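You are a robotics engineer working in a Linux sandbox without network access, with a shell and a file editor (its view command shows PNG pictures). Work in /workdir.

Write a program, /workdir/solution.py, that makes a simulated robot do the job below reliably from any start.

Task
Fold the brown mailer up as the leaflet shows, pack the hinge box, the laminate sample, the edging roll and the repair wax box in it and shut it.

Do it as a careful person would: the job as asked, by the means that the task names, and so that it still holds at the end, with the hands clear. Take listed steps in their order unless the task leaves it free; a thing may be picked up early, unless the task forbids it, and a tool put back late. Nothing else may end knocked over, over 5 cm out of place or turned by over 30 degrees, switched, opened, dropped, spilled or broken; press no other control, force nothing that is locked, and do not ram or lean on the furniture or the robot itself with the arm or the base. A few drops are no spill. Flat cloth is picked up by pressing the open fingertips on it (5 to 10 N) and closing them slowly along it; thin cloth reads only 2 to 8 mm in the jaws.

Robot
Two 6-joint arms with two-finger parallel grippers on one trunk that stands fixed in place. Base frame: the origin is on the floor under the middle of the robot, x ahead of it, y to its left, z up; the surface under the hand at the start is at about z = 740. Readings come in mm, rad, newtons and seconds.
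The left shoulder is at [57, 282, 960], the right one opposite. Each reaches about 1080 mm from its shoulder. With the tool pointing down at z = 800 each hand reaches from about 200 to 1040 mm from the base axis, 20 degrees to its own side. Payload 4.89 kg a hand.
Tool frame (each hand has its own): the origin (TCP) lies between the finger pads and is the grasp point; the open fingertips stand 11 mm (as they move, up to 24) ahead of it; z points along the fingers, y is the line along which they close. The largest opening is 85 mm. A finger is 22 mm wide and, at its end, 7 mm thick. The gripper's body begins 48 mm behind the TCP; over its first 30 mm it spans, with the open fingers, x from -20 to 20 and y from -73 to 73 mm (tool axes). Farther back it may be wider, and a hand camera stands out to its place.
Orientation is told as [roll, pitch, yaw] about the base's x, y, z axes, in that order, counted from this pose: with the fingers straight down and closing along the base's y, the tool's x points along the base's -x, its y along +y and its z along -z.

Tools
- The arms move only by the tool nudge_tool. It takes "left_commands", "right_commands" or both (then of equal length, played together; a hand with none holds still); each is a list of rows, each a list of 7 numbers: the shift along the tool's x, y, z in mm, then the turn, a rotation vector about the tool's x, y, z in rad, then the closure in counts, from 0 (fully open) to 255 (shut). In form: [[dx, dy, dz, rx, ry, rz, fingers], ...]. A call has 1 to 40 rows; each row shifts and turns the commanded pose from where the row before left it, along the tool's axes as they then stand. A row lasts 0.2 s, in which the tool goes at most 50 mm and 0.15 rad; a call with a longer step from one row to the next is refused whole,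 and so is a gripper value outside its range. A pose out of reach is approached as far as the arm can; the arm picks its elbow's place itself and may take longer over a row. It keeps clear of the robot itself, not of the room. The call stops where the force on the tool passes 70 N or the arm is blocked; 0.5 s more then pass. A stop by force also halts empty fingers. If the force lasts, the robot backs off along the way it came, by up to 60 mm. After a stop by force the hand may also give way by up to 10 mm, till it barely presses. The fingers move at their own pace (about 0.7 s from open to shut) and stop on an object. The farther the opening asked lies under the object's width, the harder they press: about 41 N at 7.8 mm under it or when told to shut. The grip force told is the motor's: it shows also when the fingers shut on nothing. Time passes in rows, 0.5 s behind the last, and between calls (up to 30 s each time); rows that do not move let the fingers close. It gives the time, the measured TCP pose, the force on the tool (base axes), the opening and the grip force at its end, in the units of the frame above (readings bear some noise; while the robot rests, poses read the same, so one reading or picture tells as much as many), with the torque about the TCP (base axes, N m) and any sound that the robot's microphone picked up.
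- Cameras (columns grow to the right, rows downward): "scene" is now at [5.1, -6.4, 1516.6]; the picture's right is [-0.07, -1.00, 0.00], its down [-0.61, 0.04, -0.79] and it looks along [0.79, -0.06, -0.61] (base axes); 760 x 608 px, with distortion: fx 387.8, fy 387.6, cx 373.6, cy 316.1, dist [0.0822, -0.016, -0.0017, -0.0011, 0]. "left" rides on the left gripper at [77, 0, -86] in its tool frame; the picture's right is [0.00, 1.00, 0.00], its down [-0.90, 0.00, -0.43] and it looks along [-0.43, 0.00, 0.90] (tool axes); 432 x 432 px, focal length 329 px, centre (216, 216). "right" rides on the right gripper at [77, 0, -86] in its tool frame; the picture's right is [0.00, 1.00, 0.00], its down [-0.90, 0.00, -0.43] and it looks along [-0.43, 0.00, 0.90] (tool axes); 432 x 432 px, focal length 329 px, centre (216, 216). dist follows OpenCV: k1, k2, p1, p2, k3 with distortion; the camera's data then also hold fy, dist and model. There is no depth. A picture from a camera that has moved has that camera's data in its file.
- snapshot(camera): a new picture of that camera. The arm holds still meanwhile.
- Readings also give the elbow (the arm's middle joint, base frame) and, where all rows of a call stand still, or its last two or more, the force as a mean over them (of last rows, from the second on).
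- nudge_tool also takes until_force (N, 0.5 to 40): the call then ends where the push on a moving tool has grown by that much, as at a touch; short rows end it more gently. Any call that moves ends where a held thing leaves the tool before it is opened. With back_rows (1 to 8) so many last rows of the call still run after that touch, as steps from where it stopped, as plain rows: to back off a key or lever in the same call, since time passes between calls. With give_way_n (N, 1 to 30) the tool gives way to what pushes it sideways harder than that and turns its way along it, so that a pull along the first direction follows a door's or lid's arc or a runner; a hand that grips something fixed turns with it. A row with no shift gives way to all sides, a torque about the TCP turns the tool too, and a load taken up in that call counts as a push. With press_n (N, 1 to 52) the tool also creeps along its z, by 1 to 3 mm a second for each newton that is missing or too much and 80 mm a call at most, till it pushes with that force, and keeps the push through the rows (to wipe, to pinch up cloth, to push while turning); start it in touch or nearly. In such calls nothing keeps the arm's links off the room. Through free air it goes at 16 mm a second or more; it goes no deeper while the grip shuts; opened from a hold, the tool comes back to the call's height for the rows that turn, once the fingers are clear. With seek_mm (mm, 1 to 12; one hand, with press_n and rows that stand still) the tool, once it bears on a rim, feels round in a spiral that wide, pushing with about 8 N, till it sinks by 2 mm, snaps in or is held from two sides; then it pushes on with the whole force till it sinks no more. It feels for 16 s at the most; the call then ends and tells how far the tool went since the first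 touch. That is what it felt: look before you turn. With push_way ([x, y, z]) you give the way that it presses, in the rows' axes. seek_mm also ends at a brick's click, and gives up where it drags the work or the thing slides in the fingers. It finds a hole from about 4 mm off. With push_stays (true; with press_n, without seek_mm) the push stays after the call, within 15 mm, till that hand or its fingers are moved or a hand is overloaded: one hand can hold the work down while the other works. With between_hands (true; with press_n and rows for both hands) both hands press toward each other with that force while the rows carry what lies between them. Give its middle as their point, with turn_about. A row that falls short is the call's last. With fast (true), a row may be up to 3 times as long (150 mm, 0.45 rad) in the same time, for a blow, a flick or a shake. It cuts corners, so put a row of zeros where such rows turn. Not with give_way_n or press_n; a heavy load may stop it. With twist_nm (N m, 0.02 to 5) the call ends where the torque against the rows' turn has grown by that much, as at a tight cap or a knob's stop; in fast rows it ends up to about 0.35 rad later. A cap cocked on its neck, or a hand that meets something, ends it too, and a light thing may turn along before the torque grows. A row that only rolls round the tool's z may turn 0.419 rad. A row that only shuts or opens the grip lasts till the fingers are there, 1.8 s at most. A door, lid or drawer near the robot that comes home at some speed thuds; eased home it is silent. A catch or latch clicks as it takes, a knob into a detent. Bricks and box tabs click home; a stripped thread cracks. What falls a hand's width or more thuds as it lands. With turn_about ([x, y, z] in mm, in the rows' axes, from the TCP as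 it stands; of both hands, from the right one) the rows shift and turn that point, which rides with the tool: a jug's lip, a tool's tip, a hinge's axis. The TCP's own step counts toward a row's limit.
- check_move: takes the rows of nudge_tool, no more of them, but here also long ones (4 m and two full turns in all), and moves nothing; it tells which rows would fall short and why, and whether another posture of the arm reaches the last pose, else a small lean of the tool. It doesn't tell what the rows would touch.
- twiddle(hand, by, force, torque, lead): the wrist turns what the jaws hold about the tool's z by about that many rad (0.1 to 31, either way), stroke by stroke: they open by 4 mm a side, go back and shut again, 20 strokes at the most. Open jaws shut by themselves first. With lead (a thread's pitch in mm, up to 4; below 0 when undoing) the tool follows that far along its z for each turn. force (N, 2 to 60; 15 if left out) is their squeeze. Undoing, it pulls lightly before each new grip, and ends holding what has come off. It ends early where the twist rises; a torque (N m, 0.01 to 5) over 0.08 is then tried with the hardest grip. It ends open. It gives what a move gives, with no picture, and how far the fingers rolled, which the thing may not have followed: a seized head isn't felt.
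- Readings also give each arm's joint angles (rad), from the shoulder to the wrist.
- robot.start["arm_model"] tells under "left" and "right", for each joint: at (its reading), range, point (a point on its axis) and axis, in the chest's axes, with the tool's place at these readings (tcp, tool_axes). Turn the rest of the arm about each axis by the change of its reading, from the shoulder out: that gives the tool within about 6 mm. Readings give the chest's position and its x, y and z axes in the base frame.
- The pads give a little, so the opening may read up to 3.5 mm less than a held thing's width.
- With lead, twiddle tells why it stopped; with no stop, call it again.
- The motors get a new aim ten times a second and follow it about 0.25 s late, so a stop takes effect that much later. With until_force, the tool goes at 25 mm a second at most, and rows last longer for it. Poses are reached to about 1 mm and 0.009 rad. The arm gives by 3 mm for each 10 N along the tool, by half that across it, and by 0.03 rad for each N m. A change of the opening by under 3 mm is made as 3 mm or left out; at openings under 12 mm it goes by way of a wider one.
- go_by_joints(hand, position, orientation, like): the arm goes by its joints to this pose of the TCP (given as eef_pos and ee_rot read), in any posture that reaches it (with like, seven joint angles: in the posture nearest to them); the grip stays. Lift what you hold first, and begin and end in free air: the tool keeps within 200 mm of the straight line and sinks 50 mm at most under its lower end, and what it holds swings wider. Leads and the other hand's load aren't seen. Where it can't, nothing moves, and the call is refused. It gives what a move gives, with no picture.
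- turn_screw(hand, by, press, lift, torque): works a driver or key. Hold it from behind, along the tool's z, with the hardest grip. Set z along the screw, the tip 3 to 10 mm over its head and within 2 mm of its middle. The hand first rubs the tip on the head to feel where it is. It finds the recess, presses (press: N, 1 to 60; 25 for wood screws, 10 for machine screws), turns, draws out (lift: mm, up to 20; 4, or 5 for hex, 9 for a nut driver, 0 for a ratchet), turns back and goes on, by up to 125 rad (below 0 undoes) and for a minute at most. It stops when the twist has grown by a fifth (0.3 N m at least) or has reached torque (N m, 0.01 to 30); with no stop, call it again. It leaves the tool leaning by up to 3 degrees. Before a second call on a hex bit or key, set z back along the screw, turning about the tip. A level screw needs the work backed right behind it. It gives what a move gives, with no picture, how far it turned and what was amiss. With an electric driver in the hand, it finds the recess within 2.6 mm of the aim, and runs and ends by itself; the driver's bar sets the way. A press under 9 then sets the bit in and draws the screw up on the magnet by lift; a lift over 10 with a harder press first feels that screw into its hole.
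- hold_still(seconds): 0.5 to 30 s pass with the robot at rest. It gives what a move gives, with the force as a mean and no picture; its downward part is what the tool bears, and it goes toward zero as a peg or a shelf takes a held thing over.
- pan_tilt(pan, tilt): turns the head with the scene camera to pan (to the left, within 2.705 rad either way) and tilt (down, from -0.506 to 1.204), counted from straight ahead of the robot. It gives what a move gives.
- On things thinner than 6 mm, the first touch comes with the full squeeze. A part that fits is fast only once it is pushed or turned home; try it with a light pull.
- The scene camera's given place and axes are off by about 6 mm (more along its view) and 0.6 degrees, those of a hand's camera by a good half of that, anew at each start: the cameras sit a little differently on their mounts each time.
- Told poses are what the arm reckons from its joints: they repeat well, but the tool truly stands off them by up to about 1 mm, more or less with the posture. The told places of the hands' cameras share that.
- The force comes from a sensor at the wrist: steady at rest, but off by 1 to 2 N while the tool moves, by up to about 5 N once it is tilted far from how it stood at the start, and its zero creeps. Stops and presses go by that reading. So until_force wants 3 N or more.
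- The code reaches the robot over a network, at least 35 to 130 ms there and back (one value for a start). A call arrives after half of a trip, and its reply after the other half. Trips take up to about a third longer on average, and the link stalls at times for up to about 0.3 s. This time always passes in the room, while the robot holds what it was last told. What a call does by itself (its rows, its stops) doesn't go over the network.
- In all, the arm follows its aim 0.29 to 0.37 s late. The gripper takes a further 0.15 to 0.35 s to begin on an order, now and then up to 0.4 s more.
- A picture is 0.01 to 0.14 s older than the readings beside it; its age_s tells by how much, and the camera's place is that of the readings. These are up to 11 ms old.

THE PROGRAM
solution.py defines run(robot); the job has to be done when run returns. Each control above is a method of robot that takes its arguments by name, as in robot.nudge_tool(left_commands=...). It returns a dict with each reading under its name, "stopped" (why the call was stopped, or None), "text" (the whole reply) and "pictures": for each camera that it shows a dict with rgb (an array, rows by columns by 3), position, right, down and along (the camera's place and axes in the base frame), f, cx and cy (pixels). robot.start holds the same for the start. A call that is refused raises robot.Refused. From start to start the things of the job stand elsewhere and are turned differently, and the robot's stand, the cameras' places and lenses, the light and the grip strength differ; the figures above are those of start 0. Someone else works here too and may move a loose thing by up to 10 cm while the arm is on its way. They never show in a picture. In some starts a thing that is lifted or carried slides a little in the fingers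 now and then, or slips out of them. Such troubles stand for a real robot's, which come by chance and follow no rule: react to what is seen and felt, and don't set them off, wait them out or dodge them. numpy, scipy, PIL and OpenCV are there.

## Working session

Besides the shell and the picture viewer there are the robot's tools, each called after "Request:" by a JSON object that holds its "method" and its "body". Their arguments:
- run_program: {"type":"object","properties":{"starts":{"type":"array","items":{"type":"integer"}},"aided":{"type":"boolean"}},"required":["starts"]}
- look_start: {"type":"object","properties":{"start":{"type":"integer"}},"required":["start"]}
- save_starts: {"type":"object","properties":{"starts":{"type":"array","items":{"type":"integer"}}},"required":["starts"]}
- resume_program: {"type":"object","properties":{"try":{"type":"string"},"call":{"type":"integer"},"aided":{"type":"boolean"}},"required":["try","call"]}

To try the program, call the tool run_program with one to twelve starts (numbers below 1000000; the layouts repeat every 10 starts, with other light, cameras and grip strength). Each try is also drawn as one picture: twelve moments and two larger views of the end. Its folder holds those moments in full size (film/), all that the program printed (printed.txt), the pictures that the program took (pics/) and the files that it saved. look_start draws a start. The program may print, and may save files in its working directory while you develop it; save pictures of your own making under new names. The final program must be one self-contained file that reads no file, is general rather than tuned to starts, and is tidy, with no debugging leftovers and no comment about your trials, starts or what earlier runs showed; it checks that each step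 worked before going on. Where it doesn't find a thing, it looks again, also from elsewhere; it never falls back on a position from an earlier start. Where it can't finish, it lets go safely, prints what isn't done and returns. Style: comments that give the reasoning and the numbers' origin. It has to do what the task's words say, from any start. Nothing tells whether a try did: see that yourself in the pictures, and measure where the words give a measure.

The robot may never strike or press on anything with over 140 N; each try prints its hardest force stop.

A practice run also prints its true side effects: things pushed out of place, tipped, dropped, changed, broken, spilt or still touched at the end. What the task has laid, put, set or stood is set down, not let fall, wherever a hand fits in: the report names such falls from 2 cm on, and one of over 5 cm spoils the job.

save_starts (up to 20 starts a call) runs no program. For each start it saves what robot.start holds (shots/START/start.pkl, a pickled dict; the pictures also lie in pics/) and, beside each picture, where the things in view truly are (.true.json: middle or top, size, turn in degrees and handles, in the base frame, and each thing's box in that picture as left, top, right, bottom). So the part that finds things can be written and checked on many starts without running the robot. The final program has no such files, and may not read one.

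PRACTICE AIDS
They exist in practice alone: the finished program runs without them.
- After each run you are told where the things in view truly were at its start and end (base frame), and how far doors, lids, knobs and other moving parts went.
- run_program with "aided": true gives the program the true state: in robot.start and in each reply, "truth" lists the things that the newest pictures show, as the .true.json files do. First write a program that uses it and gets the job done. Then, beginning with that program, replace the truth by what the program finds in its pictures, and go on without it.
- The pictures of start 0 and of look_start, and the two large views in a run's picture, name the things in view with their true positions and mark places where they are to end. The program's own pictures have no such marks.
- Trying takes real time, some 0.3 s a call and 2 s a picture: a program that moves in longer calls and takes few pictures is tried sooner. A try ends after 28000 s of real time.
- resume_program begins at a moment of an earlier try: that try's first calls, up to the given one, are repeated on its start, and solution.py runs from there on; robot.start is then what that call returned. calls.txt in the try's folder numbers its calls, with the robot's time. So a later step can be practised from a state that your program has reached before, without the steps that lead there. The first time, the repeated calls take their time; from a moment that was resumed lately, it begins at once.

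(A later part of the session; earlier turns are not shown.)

```bash
cd /workdir && cat src/d_arms.py src/f_fold.py
```

```text
# ---------------------------------------------------------------- moving
# A hand is named by its side s: +1 right, -1 left. A waypoint is (position, rotation) of the
# TCP in the room, with the opening as a third entry where it changes.

FULL_GAP = 85.2


def ori(camera=-90, lean=0, toward=0):
    """Fingers down with the camera on the side `camera` (an azimuth, from u to v), and then the
    wrist leant toward the azimuth `toward`."""
    x = np.array([cosd(camera), sind(camera), 0])
    return rot((-sind(toward), cosd(toward), 0), lean) @ np.stack([x, np.cross(-W, x), -W], 1)


def az(s, azimuth):
    """An azimuth given for the right hand, mirrored for the left."""
    return azimuth if s > 0 else 180 - azimuth


def tips(gap, y=0.0):
    """The fingertips in the tool frame: they swing on 56.8 mm links, from 11 to 24 mm ahead."""
    return 0, y, math.sqrt(56.8 ** 2 - (gap / 2 - 5.4) ** 2) - 32.4


def standoff(normal, R):
    """From the middle of the card to the middle of the shut 22 x 14 mm fingertips touching it."""
    return 1.5 + 11 * abs(normal @ R[:, 0]) + 7 * abs(normal @ R[:, 1])


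def split(R):
    """A rotation as lean and twist. Blending these never winds the wrist the long way round."""
    axis = np.cross(W, -R[:, 2])
    lean = axis / max(norm(axis), 1e-9) * math.atan2(norm(axis), -R[2, 2])
    twist = Rotation.from_rotvec(-lean).as_matrix() @ R @ TOOL_DOWN.T
    return np.array([lean[0], lean[1], math.atan2(twist[1, 0], twist[0, 0])])


def join(a):
    return (Rotation.from_rotvec([a[0], a[1], 0])
            * Rotation.from_rotvec([0, 0, a[2]])).as_matrix() @ TOOL_DOWN


def rows_needed(a, b, step):
    """Rows between two waypoints, at most `step` mm and 0.12 rad each (0.15 is allowed)."""
    return max(1, math.ceil(max(norm(b[0] - a[0]) / step,
                                norm(split(b[1]) - split(a[1])) / 0.1217) - 1e-6))


def blend(a, b, n):
    sa, sb = split(a[1]), split(b[1])
    return [(a[0] + (b[0] - a[0]) * t, join(sa + (sb - sa) * t), a[2] + (b[2] - a[2]) * t)
            for t in np.arange(1, n + 1) / n]


def as_rows(start, way):
    rows, (p, R) = [], start[:2]
    for q, Q, gap in way:
        turn = Rotation.from_matrix(R.T @ Q).as_rotvec()
        closure = round(min(max(255 * (1 - gap / FULL_GAP), 0), 255))
        rows.append([*map(float, R.T @ (q - p)), *map(float, turn), int(closure)])
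        p, R = q, Q
    return rows


class Slipped(Trouble):
    """The thing being carried has left the fingers."""


class Arms:
    def __init__(self, robot):
        self.robot, self.last = robot, robot.start
        self.aim = {s: (*self.pose(s), self.read(s, 'finger_gap')) for s in SIDE}
        self.clicks, self.carrying = 0, None

    def read(self, s, name):
        return self.last[f'{SIDE[s]}_{name}']

    def pose(self, s):
        R = Rotation.from_euler('xyz', self.read(s, 'ee_rot')).as_matrix() @ TOOL_DOWN
        return np.array(self.read(s, 'eef_pos'), float), R

    def force(self, s):
        return np.array(self.read(s, 'wrist_force'))

    def height(self, s):
        """Of the shut fingertips over the table."""
        p, R = self.pose(s)
        return (p + R @ tips(0))[2] - TABLE_Z

    def shifted(self, s, shift):
        return self.aim[s][0] + shift, self.aim[s][1]

    def wait(self, seconds):
        self.last = self.robot.hold_still(seconds=seconds)

    def reaches(self, s, *way):
        poses = [self.aim[s]] + [(p, R, self.aim[s][2]) for p, R in way]
        dense = [w for a, b in zip(poses, poses[1:]) for w in blend(a, b, 6)]
        reply = self.robot.check_move(**{SIDE[s] + '_commands': as_rows(self.aim[s], dense)})
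        return not falls_short(reply['text'])

    def play(self, ways, **options):
        rows = {SIDE[s] + '_commands': as_rows(self.aim[s], way) for s, way in ways.items()}
        self.last = self.robot.nudge_tool(**rows, **options)
        self.clicks += self.last['text'].count('click')
        self.aim.update({s: way[-1] for s, way in ways.items()})
        stopped = self.last['stopped']
        if not stopped:
            if falls_short(self.last['text']):
                self.aim.update({s: (*self.pose(s), self.aim[s][2]) for s in ways})
                raise Trouble('a pose is out of reach')
            return None
        # After a stop both hands' commands count from where they are, so a hand that was
        # holding the mailer down has to be told to press again.
        row = re.search(r'row (\d+)', stopped)
        row = min(int(row.group(1)) if row else 1, *map(len, ways.values())) - 1
        idle = {s: aim for s, aim in self.aim.items() if s not in ways}
        self.aim = {s: (*self.pose(s), (ways[s][row] if s in ways else idle[s])[2]) for s in SIDE}
        for s, aim in idle.items():
            if 2 < norm(aim[0] - self.aim[s][0]) < 40:
                self.play({s: blend(self.aim[s], aim, 3)})
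        return row, stopped

    def both(self, ways, step=45, rest=0, touch=None):
        """Takes each hand through its waypoints, in step with the other. With `touch` (N) the
        move ends at such a push; returns whether it did."""
        dense, now = {s: [] for s in ways}, {s: self.aim[s] for s in ways}
        for i in range(max(map(len, ways.values()))):
            goal = {s: (*way[min(i, len(way) - 1)], now[s][2])[:3] for s, way in ways.items()}
            n = max(rows_needed(now[s], goal[s], step) for s in ways)
            for s in ways:
                dense[s] += blend(now[s], goal[s], n)
            now = goal
        dense = {s: way + way[-1:] * rest for s, way in dense.items()}
        while any(dense.values()):
            stop = self.play({s: way[:40] for s, way in dense.items()},
                             **({'until_force': touch} if touch else {}))
            if self.carrying and self.read(self.carrying, 'grip_force') < 5:
                self.carrying = None
                raise Slipped('a thing slipped out of the fingers')
            if not stop:
                dense = {s: way[40:] for s, way in dense.items()}
            elif 'left the tool' in stop[1]:
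                # Card sliding out from between the fingers is part of folding: carry on.
                n = max(rows_needed(self.aim[s], way[stop[0]], step) for s, way in dense.items())
                dense = {s: blend(self.aim[s], way[stop[0]], n) + way[stop[0] + 1:]
                         for s, way in dense.items()}
            elif touch:
                return True
            else:
                raise Trouble('the arm was stopped: ' + stop[1])
        return False

    def move(self, s, *way, gap=None, **options):
        """One hand through its waypoints; `gap` sets its opening from the first row on."""
        if gap is not None:
            self.aim[s] = (*self.aim[s][:2], gap)
        return self.both({s: list(way) or [self.aim[s]]}, **options)

    def lift(self, s, height):
        """Eases off whatever the hand presses on, then goes straight up."""
        p, R = self.pose(s)[0], self.aim[s][1]
        self.move(s, (p + 5 * W, R), step=8)
        self.move(s, (p + height * W, R), step=40)


def falls_short(text):
    return 'out of reach' in text or 'short' in text


# ---------------------------------------------------------------- folding the tray
# A crease springs back to about 0.57 of the angle it was held at for a few seconds, and it can
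# go no further than 162 degrees. So whatever is to stand at 90 is folded right over first.
# One hand always presses the base onto the table while the other folds.

def behind_panel(F, crease, out, angle, radius, R, along, clear=0.0):
    """Shut fingertips on the outer face of a panel that lay along `out` and is raised by angle."""
    direction, normal = out * cosd(angle) + W * sind(angle), out * sind(angle) - W * cosd(angle)
    return F.pose(np.add(crease, along) + direction * radius
                  + normal * (standoff(normal, R) + clear), R)


def back_wall_way(F, angle):
    """The finger lifts wall and lid together, then moves down onto the wall to fold it over."""
    R = ori(180, lin(angle, (95, 135), (50, 42)), lin(angle, (90, 115), (0, 55)))
    return behind_panel(F, (0, 64, 1.5), V, angle, lin(angle, (105, 122), (135, 50)), R,
                        U * lin(angle, (95, 130), (72, 40)),
                        lin(angle, (0, 60, 90, 100, 120), (0, 0, 5, 5, 0)))


def front_wall_way(F, angle):
    R = ori(-90, lin(angle, (20, 90), (45, 25)), lin(angle, (20, 90), (-90, -40)))
    return behind_panel(F, (0, -64, 1.5), -V, angle, 47, R, 32 * U)


def ear_way(F, s, end, angle):
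    """An ear of the back (end = 1) or front (-1) wall, which stands, swung about its upright crease.
    The hand twists and leans as it goes, to keep its body off the lid and the other hand."""
    if end > 0:
        R = ori(az(s, lin(angle, (30, 100), (0, -70))), lin(angle, (60, 130), (35, 25)),
                az(s, lin(angle, (-50, 0, 90, 130), (20, 0, -50, -80))))
    else:
        R = ori(az(s, lin(angle, (0, 120), (-90, -20))), 15, az(s, lin(angle, (60, 140), (-20, 50))))
    direction = np.array([s * cosd(angle), -end * sind(angle), 0])
    normal = np.array([s * sind(angle), end * cosd(angle), 0])
    return F.pose((100 * s, 64 * end, 26) + lin(angle, (-55, -20), (66, 44)) * direction
                  + normal * standoff(normal, R), R)


def side_wall_way(F, s, angle):
    """The side of the fingers, slanting up from the table's edge, under the outer wall's front."""
    k = 1.5 + 15.5 * cosd(angle) + 9 * sind(angle)
    p = (s * (103.4 + 52 * cosd(angle) + k * sind(angle)), -65.5,
         1.5 + 52 * sind(angle) - k * cosd(angle))
    return F.pose(p, ori(-90, 45, az(s, lin(angle, (30, 90), (-90, -55)))), (0, 0, 16.1))


def inner_wall_way(F, s, angle, gap):
    """The outer finger's tip on the inner wall, turned about the 6.8 mm wide top of the wall."""
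    radius = lin(angle, (0, 90), (46, 44)) + 6.8
    p = (s * (103.4 - radius * sind(angle) + 1.5 * cosd(angle)), -22,
         64.4 + radius * cosd(angle) + 1.5 * sind(angle))
    return F.pose(p, ori(), tips(gap, s * (gap / 2 + 7)))


def astride(F, s, gap, w, outer, v):
    """Fingers astride the double wall, the outer pad at u = outer."""
    return (*F.pose((s * (outer - max(gap, 10) / 2), v, w), ori(), tips(gap)), gap)


class Tray(Bench):
    def press_base(self, s, u, v, R, depth=20, gap=0):
        """Aims `depth` under the base; the arm gives about 1.8 N a mm, so that is 30 to 35 N."""
        F, low = self.frame, 3 + 11 * abs(R[2, 0]) + (7 + gap / 2) * abs(R[2, 1])
        self.arms.move(s, F.pose((u, v, low + 8), R, tips(gap)), step=30)
        self.arms.move(s, F.pose((u, v, low), R, tips(gap)),
                       F.pose((u, v - 0.2 * depth, low - depth), R, tips(gap)), step=5)
        if self.arms.force(s)[2] < 6:
            raise Trouble('the hand does not bear on the base')

    def hold_flat(self, s):
        """Leaning to its own side, clear of both long walls as they fold over."""
        R = ori(az(s, -95), 28, az(s, -14))
        self.arms.move(s, self.frame.pose((s * 70, 0, 110), R), gap=0)
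        self.press_base(s, s * 32, 26, R)

    def hold_inside(self, s):
        """Nearly upright, between the ears that are already in."""
        R = ori(az(-s, -60), 15, az(-s, 185))
        self.arms.move(s, self.frame.pose((s * 45, 12, 120), R), gap=0)
        self.press_base(s, s * 20, 12, R, 18)

    def stand_by(self, s):
        self.arms.move(s, self.frame.pose((s * 220, -10, 160), ori(-90, 20, az(s, 0))), rest=1)

    def change_hands(self, s):
        """Hand s takes over the holding."""
        self.arms.lift(-s, 110)
        self.stand_by(-s)
        self.hold_inside(s)

    def crease(self, s):
        """Presses a wall that is folded over down to its stop, and gives the crease time to set."""
        for _ in range(5):
            if self.arms.height(s) < 24 or self.arms.force(s)[2] > 50:
                break
            self.arms.move(s, self.arms.shifted(s, -5 * W), step=5)
        self.arms.wait(4)

    def fold_back_wall(self):
        """Pressing on the overhanging front wall tips the blank over the table's edge like a
        seesaw. That lifts the lid, and the right hand slips under its wing."""
        arms, F, wide = self.arms, self.frame, tips(FULL_GAP)
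        scoop, steep, flat = ori(180, 50, 0), ori(-90, 25, -90), ori(-90, 40, -90)
        arms.both({-1: [(*F.pose((0, -112, w), steep, wide), FULL_GAP) for w in (80, 14)],
                   1: [(*F.pose((175, 199, 130), scoop), 0)]})
        arms.move(-1, *[F.pose((0, v, w), steep, wide)
                        for v, w in ((-112, 7), (-111, -6), (-107, -20))], step=5)
        arms.move(1, *[F.pose((u, 199, w), scoop) for u, w in ((175, 55), (130, 13), (105, 13))],
                  step=15)
        arms.move(-1, F.pose((0, -111, -6), steep, wide), F.pose((0, -112, 15), steep, wide), step=5)
        arms.move(-1, F.pose((0, -100, 50), steep, wide), F.pose((0, -10, 45), flat, wide))
        arms.move(-1, F.pose((0, -10, 22), flat, wide), step=6)
        self.press_base(-1, 0, -10, flat, gap=FULL_GAP)
        arms.move(1, F.pose((72, 199, 13), scoop), step=10)
        self.look([0], {'back': (0, 15)})
        F = self.frame
        arms.move(1, *[back_wall_way(F, a) for a in (*range(10, 100, 10), *range(100, 140, 5),
                                                     145, 155, 165, 175, 180)], step=12)
        self.crease(1)
        arms.move(1, *[back_wall_way(F, a) for a in (170, 155, *range(140, 70, -10))], step=14)
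        arms.move(1, arms.shifted(1, F.R @ (110, 10, 20)), step=25)
        arms.lift(-1, 90)
        arms.move(1, F.pose((220, 20, 200), scoop))
        self.stand_by(1)
        self.state['back'] = 92
        self.look([1, 0], {'back': (0, 130), 'lid': (-40, 40), 'right wing': (0, 60)})

    def fold_front_wall(self):
        arms, F, R = self.arms, self.frame, ori(-90, 45, -90)
        arms.move(1, F.pose((32, -160, 100), R), F.pose((32, -150, -25), R), gap=0)
        arms.move(1, *[front_wall_way(F, a) for a in (-22, -10, *range(0, 136, 15), 145, 155, 168, 180)],
                  step=10)
        self.crease(1)
        arms.move(1, *[front_wall_way(F, a) for a in (170, 155, 140, 120, 100, 80)], step=10)
        arms.move(1, arms.shifted(1, F.R @ (0, -10, 70)), step=25)
        self.stand_by(1)
        self.state['front'] = 92
        self.look([1, 0], {'front': (0, 130)})

    def fold_ear(self, s, end):
        """The finger comes in from the side, well behind the ear."""
        arms, F = self.arms, self.frame
        p, R = ear_way(F, s, end, -55)
        arms.move(s, (F.pose((s * 220, 0, 130), F.R.T @ R)[0], R), (p + F.R @ (s * 75, 0, 70), R), gap=0)
        arms.move(s, *[(p + F.R @ (s * u, end * v, 0), R) for u, v in ((50, 8), (0, 8), (0, 0))], step=25)
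        arms.move(s, *[ear_way(F, s, end, a) for a in (-40, -20, *range(0, 151, 15), 162)],
                  step=15, rest=10)
        arms.move(s, *[ear_way(F, s, end, a) for a in (140, 120, 100, 80)], step=25)
        arms.move(s, arms.shifted(s, F.R @ (s * 40, -15 * (end > 0), 80)))
        self.stand_by(s)
        name = f"{SIDE[s]} {'back' if end > 0 else 'front'} ear"
        self.state[name] = 90
        self.look([s, 0], {name: (0, 100)})

    def square_walls(self, s):
        """A long wall that leans out would carry its ears past the side wall's ends."""
        arms, F, R, Q = self.arms, self.frame, ori(-90, 25, az(s, -60)), ori(-90, 40, az(s, 0))
        arms.move(s, F.pose((s * 70, -100, 100), R), F.pose((s * 60, -95, 48), R))
        arms.move(s, F.pose((s * 60, -73, 48), R), step=6, rest=2)
        arms.move(s, F.pose((s * 60, -95, 48), R), F.pose((s * 100, -95, 110), R),
                  *[F.pose((s * u, v, w), Q) for u, v, w in ((215, 20, 150), (200, 140, 145),
                                                             (125, 140, 140))])
        arms.move(s, F.pose((s * 125, 78, 148), Q), step=10)
        arms.move(s, F.pose((s * 125, 135, 140), Q), F.pose((s * 200, 135, 145), Q), step=15)
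        arms.move(s, F.pose((s * 200, -40, 140), Q))

    def bend_wing_back(self, s):
        """Folding the back wall by the lid leaves the wing bent into the inner wall's way."""
        arms, F, R = self.arms, self.frame, ori(-90, 15, az(s, -60))
        arms.move(s, F.pose((s * 135, 0, 150), R), F.pose((s * 128, 25, 112), R), gap=0)
        arms.move(s, F.pose((s * 128, 100, 104), R), step=12, rest=5)
        arms.move(s, F.pose((s * 128, 25, 112), R), step=20)
        self.state[SIDE[s] + ' wing'] = 0

    def roll_side(self, s):
        """Raises the outer wall, tips the inner wall over the ears with one finger, closes the
        fingers astride both to bring it down, and pushes till its two tabs click into the base."""
        arms, F = self.arms, self.frame
        p, R = side_wall_way(F, s, -8)
        arms.move(s, (p + F.R @ (0, -50, 110), R), (p + F.R @ (0, -40, 0), R), gap=0)
        arms.move(s, (p, R), step=12)
        arms.move(s, *[side_wall_way(F, s, a) for a in (*np.linspace(-8, 50, 6), 60, 70, 80, 87)], step=8)
        arms.move(s, F.pose((s * 120, -55, 105), ori(-90, 30, az(s, -55))),
                  F.pose((s * 142, -22, 112), ori()), step=15)
        arms.move(s, gap=55)
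        arms.move(s, *[inner_wall_way(F, s, a, 55) for a in (0, 10, 20, 30, 45, 60, 75, 90)], step=8)
        arms.clicks = 0
        arms.move(s, *[astride(F, s, *a) for a in (
            (55, 56, 111, -22), (55, 42, 108, -22), (45, 32, 106, -18), (36, 22, 106, -12),
            (28, 17, 106, -8), (20, 17, 105.5, -8), (13, 17, 105.5, -8))], step=5, rest=1)
        for top in (17, 26, 26):
            arms.move(s, astride(F, s, 6, top, 105.5, -8), step=5, rest=2)
            for w in range(top - 14, top - 40, -5):
                arms.move(s, astride(F, s, 6, w, 105.5, -8), step=4)
                if arms.clicks >= 2 or arms.force(s)[2] > 48 or arms.height(s) < 7:
                    break
            arms.move(s, (arms.pose(s)[0] + W, arms.aim[s][1]), step=8)
            if arms.clicks >= 2:
                self.state.update({f'{SIDE[s]} {name}': 90 for name in ('outer', 'top', 'inner')})
                return
            arms.move(s, gap=14)
            arms.move(s, astride(F, s, 14, 26, 105.5, -8), step=5)
        raise Trouble(f'the tabs of the {SIDE[s]} wall did not click home')

    def let_wall_go(self, s):
        self.arms.move(s, gap=24)
        self.arms.lift(s, 100)

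    def flatten_top(self, s):
        """The pinch leaves the top of the wall sloping by 10 degrees."""
        arms, F = self.arms, self.frame
        arms.move(s, (*F.pose((s * 99, -15, 85), ori()), 0), rest=2)
        arms.move(s, F.pose((s * 99, -15, 52), ori()), step=4, rest=8)
        arms.lift(s, 50)

    def slide_in(self, s):
        """With the wall still pinched, draws the tray wholly onto the table."""
        arms, F = self.arms, self.frame
        arms.lift(-s, 110)
        self.stand_by(-s)
        shift = self.table[0] + 80 - F.x
        arms.move(s, arms.shifted(s, shift * U), step=8)
        self.state['x'] += shift

    def look(self, eyes, angles):
        [self.view(s) for s in eyes]
```

```bash
cd /workdir && cat src/e_lay.py src/c_find.py
```

```text
# ---------------------------------------------------------------- finding and laying out

ROOM = Frame(0, 0, 0)
GRIP_SIDE = {'hinge box': -1, 'repair wax box': -1, 'laminate sample': 1, 'edging roll': 1}
BLANK_POINTS = np.vstack([rim[::3, 0] for rim in MAILER.rims.values()])
PIVOT = 40 * V      # every point 105 mm from here lies on card, however the blank is turned


def pivot_pose(frame):
    return np.array([*frame.world(PIVOT)[:2], frame.yaw])


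def swept(way):
    """Points that the flat blank covers at poses along a way of (pivot x, pivot y, turn)."""
    poses = [a + (b - a) * t for a, b in zip(way, way[1:])
             for t in np.linspace(0, 1, 2 + int(max(norm((b - a)[:2]) / 20, abs(b - a)[2] / 6)))]
    return np.array([Frame(*pose).world(BLANK_POINTS - PIVOT) for pose in poses])


class Bench:
    """What is known of the table and the things on it, and the handling of loose things."""

    def __init__(self, robot):
        self.robot, self.arms = robot, Arms(robot)
        # Blur moves an edge between card and table 0.75 pixels toward the darker card.
        self.state = {(camera, 'blur'): -0.75 for camera in ('left', 'right', 'scene')}
        self.grey, self.items, self.table, self.others = {}, {}, None, None

    @property
    def frame(self):
        return box_frame(self.state)

    @property
    def workplace(self):
        """The front wall overhangs the table, so that a finger can get under it."""
        return Frame(self.table[0] + 40, self.table[1], -90)

    def view(self, s=0):
        camera = SIDE.get(s, 'scene')
        picture = self.robot.snapshot(camera=camera)['pictures'][camera]
        view = View(camera, picture, self.arms.read(s, 'finger_gap') if s else 0)
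        if camera not in self.grey:
            self.grey[camera] = table_grey(view)
        return view.balance(self.grey[camera])

    def overview(self, s, apart=290, lean=10):
        middle = self.table[1] if self.table else 0
        return np.array([600, middle - s * apart, 1150]), ori(180, lean, 180), FULL_GAP

    def locate_blank(self):
        """Coarsely in the scene picture, then exactly in those of the hands. Returns the views."""
        for head in (None, (0, 0.7), (-0.3, 0.8), (0.3, 0.8)):
            self.arms.both({s: [self.overview(s, 340 if head else 290)] for s in SIDE}, rest=1)
            if head:
                self.robot.pan_tilt(pan=head[0], tilt=head[1])
            views = [self.view(s) for s in (0, 1, -1)]
            try:
                table = self.table or find_table(views[0], self.state)
            except Trouble:
                continue
            pose, match = find_blank(views[0], self.state, table)
            state, agree = fit(MAILER, views[1:], {**self.state, **pose},
                               {'x': 20, 'y': 20, 'yaw': 5}, (24, 16, 10, 6, 4, 3))
            if match > 0.55 and agree > 60:
                self.state, self.table = state, table
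                return views
        raise Trouble('the flat mailer was not found')

    def measure_edge(self, views):
        edge, middle = self.table
        lines = grid(np.arange(edge + 45, edge - 45, -1.0), middle + np.arange(-500, 500, 8.0))
        self.table = (float(np.mean([grey_end(view, self.state, lines.swapaxes(0, 1))[0]
                                     for view in views])), middle)

    def survey(self):
        scene, *views = self.locate_blank()
        self.calibrate()
        # The blank, now well placed, shows how the scene camera is off.
        self.state = fit(MAILER, [scene], self.state, camera_spread('scene', 6, 0.6),
                         (10, 6, 3, 2, 2))[0]
        self.table = find_table(scene, self.state)
        self.measure_edge(views)
        for name in sorted(ITEMS, key=lambda name: name != ROLL):
            self.items[name] = self.spot(name, views) or self.search(name)
        # Whatever else is brown on the table is the leaflet's pictures.
        points = grid(self.table[0] + np.arange(0, 600, 4), self.table[1] + np.arange(-600, 600, 4))
        pixels = scene.project(points, self.state)
        blank = cv2.dilate(MAILER.mask(scene, self.state), np.ones((13, 13)))
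        brown = (sample(scene.warm, pixels) > 0.25) & (sample(blank, pixels) == 0)
        brown = cv2.erode(np.uint8(brown & on_table(points, self.table, 30)), np.ones((3, 3))) > 0
        for item in self.items.values():
            brown &= item.distance(points) > 35
        self.others = cKDTree(np.vstack([points[brown], 9999 * W]))

    def spot(self, name, views, misfit=5.0):
        """The item as these views show it on the table, or None."""
        def allowed(point):
            twin = [item for other, item in self.items.items()
                    if other != name and ITEMS[other][0] == ITEMS[name][0]]
            return on_table(point, self.table, 5) and all(t.distance(point) > 5 for t in twin)

        found = [find_item(view, self.state, name, allowed) for view in views]
        found = [item for item in found if item and item.misfit < misfit]
        return min(found, key=lambda item: item.misfit, default=None)

    def search(self, name, hands=(1, -1)):
        """Looks for an item from several places high over the table."""
        for apart, lean in ((290, 10), (160, 20), (400, 0)):
            self.arms.both({s: [self.overview(s, apart, lean)] for s in hands}, rest=1)
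            item = self.spot(name, [self.view(s) for s in hands])
            if item:
                return item
        item = self.spot(name, [self.view()])
        if not item:
            raise Trouble(f'the {name} was not found')
        return item

    def calibrate(self):
        """A hand camera's offset turns with the hand and the blank does not, so views of the
        blank from three sides part the two."""
        F, views = Frame(self.workplace.x, self.frame.world(PIVOT)[1], -90), []
        F = Frame(F.x, min(max(F.y, self.table[1] - 60), self.table[1] + 60), -90)
        for u, v, w, camera in ((190, 70, 250, -165), (190, 90, 230, -10), (170, -20, 270, -90)):
            self.arms.both({s: [F.pose((s * u, v, w), ori(az(s, camera)))] for s in SIDE}, rest=2)
            views += [self.view(s) for s in SIDE]
        spread = {'x': 10, 'y': 10, 'yaw': 2,
                  **camera_spread('left', 3, 0.3), **camera_spread('right', 3, 0.3)}
        state, agree = fit(MAILER, views, self.state, spread, (12, 8, 4, 3, 3))
        if agree < 250:
            raise Trouble('the blank is not where it was laid')
        self.state = state

    # ------------------------------------------------------------ loose things

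    def grasp(self, s, item, axes, leans, then=None):
        """The most upright grip that the hand reaches: (rotation in the room, width), or None.
        Axis 0 closes along the item's length and axis 1 along its width."""
        rivals = [other for other in self.items.values() if other.name != item.name]
        options = []
        for axis in axes:
            cameras = (180, 135, 225) if item.round else (
                180 + wrap(item.frame.yaw + 90 * (axis == 0) - 180, 180),)
            for camera, lean, back in itertools.product(cameras, leans, (0, 180)):
                R, width = ori(camera, lean, camera + back), item.size[axis]
                fingers = item.frame.o + np.outer((-1, 1), R[:, 1]) * (width / 2 + 15)
                crowded = any(other.distance(fingers).min() < 14 for other in rivals)
                # The wrist's housing, 300 mm up, stands out 180 mm to the hand's own side; past
                # the table's right end there is 45 mm of room.
                housing = item.xy[1] - 300 * R[1, 2] - 180 * s
                if (lean or not back) and housing > self.table[1] - TABLE_SIZE[1] / 2 - 35:
                    options.append((lean + 60 * crowded + 40 * (width > 75), len(options), R, width))
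        for _, _, R, width in sorted(options):
            way = [grip_pose(item.xy, w, R, width) for w in (120, 4)]
            if self.arms.reaches(s, *way, *([grip_pose(then, 4, R, width)] if then is not None else [])):
                return R, width
        return None

    def take(self, s, name, choose):
        """Grips an item and lifts it 15 mm. It is looked at from 150 and from 45 mm, since it may
        be moved meanwhile. choose(item) gives the grip; returns it, or None if there is none."""
        arms, height = self.arms, 150
        for _ in range(8):
            item = self.items[name]
            grip = choose(item)
            if not grip:
                return None
            R, width = grip
            if height < 150:
                arms.move(s, grip_pose(item.xy, height, R, width), step=30, rest=2)
            else:
                arms.move(s, (*grip_pose(item.xy, height, R, width), FULL_GAP), rest=2)
            seen = self.spot(name, [self.view(s)], 3.0)
            if not seen or norm(seen.xy - item.xy) > 25:
                arms.move(s, grip_pose(item.xy, 150, R, width))
                self.items[name] = seen or self.spot(name, [self.view(s)]) or self.search(name, [s])
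                height = 150
                continue
            self.items[name] = seen
            if height == 150:
                height = 45
                continue
            if not seen.round:
                R = rot(W, wrap(seen.frame.yaw - item.frame.yaw, 180)) @ R
            arms.move(s, (*grip_pose(seen.xy, 32, R, width), min(FULL_GAP, width + 20)), step=15)
            if not arms.move(s, grip_pose(seen.xy, 5, R, width), step=6, touch=12):
                # 6 mm under its width gives about 25 N: it holds, and spares a light carton.
                arms.move(s, gap=width - 6, rest=2)
                if arms.read(s, 'grip_force') > 8 and abs(arms.read(s, 'finger_gap') - width) < 5:
                    arms.carrying = s
                    arms.move(s, grip_pose(seen.xy, 20, R, width), step=8)
                    return grip
                arms.move(s, gap=min(FULL_GAP, width + 20), rest=1)
            arms.lift(s, 60)
            height = 150
        raise Trouble(f'the {name} could not be gripped')

    def set_down(self, s, xy, R, width, floor=0):
        """Lowers what is held to the height at which it was taken, and lets go."""
        arms = self.arms
        arms.move(s, grip_pose(xy, floor + 27, R, width), step=15)
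        arms.move(s, grip_pose(xy, floor + 4, R, width), step=5, rest=1, touch=20)
        arms.carrying = None
        arms.move(s, gap=width + 5, rest=2)
        arms.move(s, grip_pose(xy, floor + 27, R, width), step=8)

    def in_the_way(self, item, covered):
        """Of the blank, or of the hands, which fold within 250 mm to each side of it."""
        u, v, _ = self.workplace.local(item.footprint()).T
        return item.distance(covered).min() < 18 or bool(((abs(u) < 250) & (v < 330)).any())

    def bring(self, name, covered):
        """Puts an item at a free place beside the workplace, where its hand reaches it upright."""
        s, F = GRIP_SIDE[name], self.workplace
        places = [F.world((s * u, v, 0)) for u in range(310, 440, 20) for v in range(20, 240, 20)]
        rivals = [other for other in self.items.values() if other.name != name]
        places = [p for p in places if np.linalg.norm(covered - p, axis=-1).min() > 65
                  and self.others.query(p)[0] > 130 and all(r.distance(p) > 75 for r in rivals)]
        if not places:
            raise Trouble(f'there is no free place for the {name}')
        xy = min(places, key=lambda p: norm(F.local(p) - (s * 310, 90, 0)))[:2]
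        for _ in range(4):
            hand = 1 if F.local(self.items[name].frame.o)[0] > 0 else -1
            try:
                grip = self.take(hand, name, lambda it: self.grasp(hand, it, (1, 0), (0, 12, 24), xy))
                if not grip:
                    raise Trouble(f'the {name} is out of reach')
                R, width = grip
                item = self.items[name]
                # Carried 40 mm up: over the other things, with little way to fall.
                self.arms.move(hand, *[grip_pose(p, 45, R, width) for p in (item.xy, xy)], step=25)
                self.set_down(hand, xy, R, width)
                self.items[name] = Item(name, item.size, *xy, item.frame.yaw)
                self.arms.move(hand, grip_pose(xy, 150, R, width))
                return
            except Slipped:
                self.arms.lift(hand, 110)
                self.items[name] = self.spot(name, [self.view(hand)]) or self.search(name, [hand])
        raise Trouble(f'the {name} keeps slipping')

    # ------------------------------------------------------------ laying the blank

    def plan_way(self):
        """Slides the blank straight to the workplace, or first to a place where it can be turned:
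        whichever keeps it off the leaflet, overhangs least and has the fewest things in its way."""
        start, goal = pivot_pose(self.frame), pivot_pose(self.workplace)
        goal[2] = start[2] + wrap(goal[2] - start[2])
        ways = [[start, goal]]
        for x, y in itertools.product((20, 70, 120), (-120, -60, 0)):
            via = goal[:2] + (x, y)
            ways.append([start, np.append(via, start[2]), np.append(via, goal[2]), goal])

        def cost(way):
            points = swept(way)
            # The leaflet's pictures have a white margin of up to 35 mm.
            near = np.maximum(55 - self.others.query(points)[0].min(1), 0).max()
            overhang = max(self.table[0] - points[..., 0].min() - 100, 0)
            hit = sum(self.in_the_way(item, points) for item in self.items.values())
            return 30 * near + 6 * overhang + 80 * hit + 60 * len(way)

        return min(ways, key=cost)

    def slide(self, goal):
        """Two shut fingers press on the blank with about 10 N and move it, by 50 degrees at most:
        they grip card better than the table does. Returns whether that was the whole way."""
        start = pivot_pose(self.frame)
        turn = wrap(goal[2] - start[2])
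        share = min(1, 50 / max(abs(turn), 1))

        def finger(s, t, w):
            middle = start[:2] + (goal - start)[:2] * share * t
            offset = rot(W, turn * share * (t - 0.5)) @ (-105 * s * V)
            return (*ROOM.pose(np.append(middle, w) + offset, ori(180, 24, 180 + 55 * s)), 0)

        self.arms.both({s: [finger(s, 0, 100), finger(s, 0, 40), finger(s, 0, 12)] for s in SIDE})
        self.arms.both({s: [finger(s, 0, -1)] for s in SIDE}, step=4)
        self.arms.both({s: [finger(s, t / 7, -1) for t in range(8)] for s in SIDE}, step=8)
        self.arms.both({s: [finger(s, 1, 40)] for s in SIDE}, step=10)
        return share == 1

    def lay_out(self):
        way = self.plan_way()
        for _ in range(30):
            start = pivot_pose(self.frame)
            way[0] = np.append(start[:2], way[1][2] + wrap(start[2] - way[1][2]))
            covered = swept(way)
            blocking = [name for name, item in self.items.items() if self.in_the_way(item, covered)]
            miss = way[1] - way[0]
            if blocking:
                self.bring(blocking[0], covered)
            elif len(way) > 2 and norm(miss[:2]) < 15 and abs(miss[2]) < 8:
                way.pop(1)
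                continue
            elif norm(miss[:2]) > 3.5 or abs(miss[2]) > 1.2:
                self.slide(way[1])
            else:
                # Here the cameras see the blank as they will see it while it is folded.
                self.calibrate()
                scene = self.locate_blank()[0]
                self.state = fit(MAILER, [scene], self.state, camera_spread('scene', 4, 0.4),
                                 (4, 2, 2))[0]
                return
            views = self.locate_blank()[1:]
            for name, item in self.items.items():
                self.items[name] = self.spot(name, views) or item
        raise Trouble('the blank could not be laid at the edge of the table')


def camera_spread(camera, shift, turn):
    return {(camera, i): shift if i < 3 else turn for i in range(6)}


def grip_pose(xy, height, R, width):
    """Fingertips at an opening of `width` about xy, their lowest corner `height` over the table."""
    return ROOM.pose((*xy, height + 11 * abs(R[2, 0])), R, tips(width))


def find_table(view, state):
    """x of the table's front edge and y of its middle. The grey top ends in brown at its front
    (a wooden edge) and at its left (the side of the next table)."""
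    xs, ys = np.arange(450, 760, 2.0), np.arange(-450, 450, 10.0)
    edge = grey_end(view, state, grid(xs[::-1], ys).swapaxes(0, 1))[0]
    xs, ys = np.arange(edge + 40, edge + 300, 10.0), np.arange(350, 800, 2.0)
    return edge, grey_end(view, state, grid(xs, ys))[1] - TABLE_SIZE[1] / 2


def grey_end(view, state, lines):
    """The place at which most of these parallel lines on the table pass from grey to brown."""
    pixels = view.project(lines, state)
    brown = np.clip(sample(view.warm, pixels) / 0.25, 0, 1)
    rise = cv2.filter2D(brown, -1, np.float32([[-1] * 8 + [0] + [2] * 4]) / 8, anchor=(8, 0))
    rise[cv2.erode(sample(view.free, pixels), np.ones((1, 17))) < 0.99] = 0
    step = int(np.argmax(np.maximum(rise, 0).sum(0)[8:-6])) + 8
    slope = np.maximum(np.diff(brown[rise[:, step] > 0.3, step - 5:step + 6].sum(0)), 0) ** 2
    if slope.sum() < 1:
        raise Trouble('the edge of the table is not in sight')
    near = lines[0, step - 5:step + 6]
    return slope @ (near[1:] + near[:-1]) / 2 / slope.sum()


def on_table(points, table, margin=0):
    x, y = points[..., 0] - table[0], points[..., 1] - table[1]
    return (x > margin) & (x < TABLE_SIZE[0] - margin) & (abs(y) < TABLE_SIZE[1] / 2 - margin)


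def find_blank(view, state, table):
    """Pose of the flat blank and how well it matches (1 at best): a map of the table is searched
    for card inside its outline and none in a band around it, at every turn."""
    cell, half = 4, 85
    xs, ys = (np.arange(a, b, cell) for a, b in ((table[0] - 400, table[0] + 1000),
                                                 (table[1] - 800, table[1] + 800)))
    points = grid(xs, ys)
    pixels = view.project(points, state)
    card = np.float32((2 * sample(card_colour(view), pixels) - 1) * on_table(points, table))
    best = (-1, 0, 0, 0)
    for yaw in range(-180, 180, 4):
        inside = np.zeros((2 * half + 1,) * 2, np.float32)
        for corners in MAILER.corners.values():
            cells = (corners @ rot(W, yaw).T)[:, 1::-1] / cell + half
            cv2.fillPoly(inside, [np.round(cells).astype(np.int32)], 1)
        pattern = 2 * inside - cv2.dilate(inside, np.ones((11, 11)))
        _, top, _, (j, i) = cv2.minMaxLoc(cv2.matchTemplate(card, pattern, cv2.TM_CCORR))
        best = max(best, (top / np.abs(pattern).sum(), xs[i + half], ys[j + half], yaw))
    return dict(zip(('x', 'y', 'yaw'), map(float, best[1:]))), best[0]


# The things to pack: colour and size (length, width, height), measured in the pictures.
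ITEMS = {'hinge box': ('blue', (80, 45, 18)), 'repair wax box': ('red', (70, 35, 17)),
         'laminate sample': ('brown', (70, 45, 18)), 'edging roll': ('brown', (54, 54, 19))}
ROLL = 'edging roll'


class Item:
    def __init__(self, name, size, x, y, yaw, misfit=0.0):
        self.name, self.size, self.misfit = name, size, misfit
        self.frame, self.xy = Frame(x, y, yaw), np.array([x, y])
        self.round = size[0] == size[1]

    def distance(self, points):
        """From points to the item, as seen from above."""
        p = abs(self.frame.local(points)[..., :2])
        if self.round:
            return np.linalg.norm(p, axis=-1) - self.size[0] / 2
        return np.linalg.norm(np.maximum(p - np.array(self.size[:2]) / 2, 0), axis=-1)

    def footprint(self):
        a, b = self.size[0] / 2, self.size[1] / 2
        if self.round:
            return self.frame.world([(a * cosd(t), a * sind(t), 0) for t in range(0, 360, 15)])
        return self.frame.world([(a, b, 0), (-a, b, 0), (-a, -b, 0), (a, -b, 0)])


def colour_masks(view, colour):
    """Pixels that are surely, and that are faintly, of a colour. Log(red / green) is 0.18 for the
    card and 0.32 for the two brown things: under 0.6 of the warmth for both, but not for red."""
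    if colour == 'blue':
        strength, sure, faint = -view.warm, 0.5, 0.2
    elif colour == 'red':
        strength, sure, faint = view.red - 0.6 * view.warm, 0.2, 0.075
    else:
        strength, sure, faint = view.red * (view.red < 0.7 * view.warm + 0.03), 0.275, 0.245
    strength = cv2.GaussianBlur(strength * (view.free > 0) * (view.light > -2.1), (0, 0), 0.7)
    return np.uint8(strength > sure), np.uint8(strength > faint)


def on_plane(view, state, pixel, z):
    """The point at height z that a pixel shows, found by Newton's method for any lens."""
    eye, axes = view.place(state)
    c = view.picture
    ray = axes @ ((pixel[0] - c['cx']) / c['f'], (pixel[1] - c['cy']) / c['f'], 1)
    point = eye + ray * (z - eye[2]) / min(ray[2], -0.05)
    for _ in range(3):
        at, dx, dy = view.project([point, point + U, point + V], state)
        point[:2] += np.linalg.lstsq(np.stack([dx - at, dy - at], 1), pixel - at, rcond=None)[0]
    return point


def fit_item(view, state, name, size, hull, middle, floor):
    """Lays a block of this size so that it reaches as far as the hull in 24 directions."""
    ways = np.array([(cosd(a), sind(a)) for a in range(0, 360, 15)]).T
    seen = (hull @ ways).max(0) + 0.5
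    scale = norm(middle - view.place(state)[0]) / view.picture['f']

    low = size[2] if name == 'laminate sample' else 0    # its sides are bare plywood

    def misses(p):
        foot = Item(name, size, *p[:3]).footprint() + floor * W
        corners = np.vstack([foot + low * W, foot + size[2] * W])
        reach = (view.project(corners, state) @ ways).max(0)
        return np.append((reach + p[3] - seen) * scale, p[3] * 2)

    yaw = min(range(0, 180, 15), key=lambda a: norm(misses((*middle[:2], a, 0))))
    best = least_squares(misses, (*middle[:2], yaw, 0), loss='soft_l1', max_nfev=25)
    return Item(name, size, *best.x[:3], misfit=float(np.sqrt(np.mean(best.fun ** 2))))


def find_item(view, state, name, allowed, floor=0.0, sizes=None):
    """Best match for the item among the patches of its colour at allowed places, or None."""
    colour, size = ITEMS[name]
    sure, faint = colour_masks(view, colour)
    count, labels, stats, centres = cv2.connectedComponentsWithStats(faint)
    areas = stats[:, cv2.CC_STAT_AREA]
    found = []
    for k in np.flatnonzero(np.bincount(labels[sure > 0], minlength=count) > 12):
        middle = on_plane(view, state, centres[k], TABLE_Z + floor + size[2] / 2)
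        scale = norm(middle - view.place(state)[0]) / view.picture['f']
        if not (350 < areas[k] * scale ** 2 < 7000 and allowed(middle)):
            continue
        patch = labels == k
        if colour != 'brown':
            # A white band 18 mm wide parts a thin coloured line from the rest of a box's top.
            apart = cv2.distanceTransform(np.uint8(~patch), cv2.DIST_L2, 3) * scale
            patch = (apart < 24) & (faint > 0) & (areas[labels] > 5)
        hull = cv2.convexHull(cv2.findNonZero(np.uint8(patch)))[:, 0]
        found += [fit_item(view, state, name, s, hull, middle, floor) for s in sizes or [size]]
    return min(found, key=lambda item: item.misfit, default=None)
```

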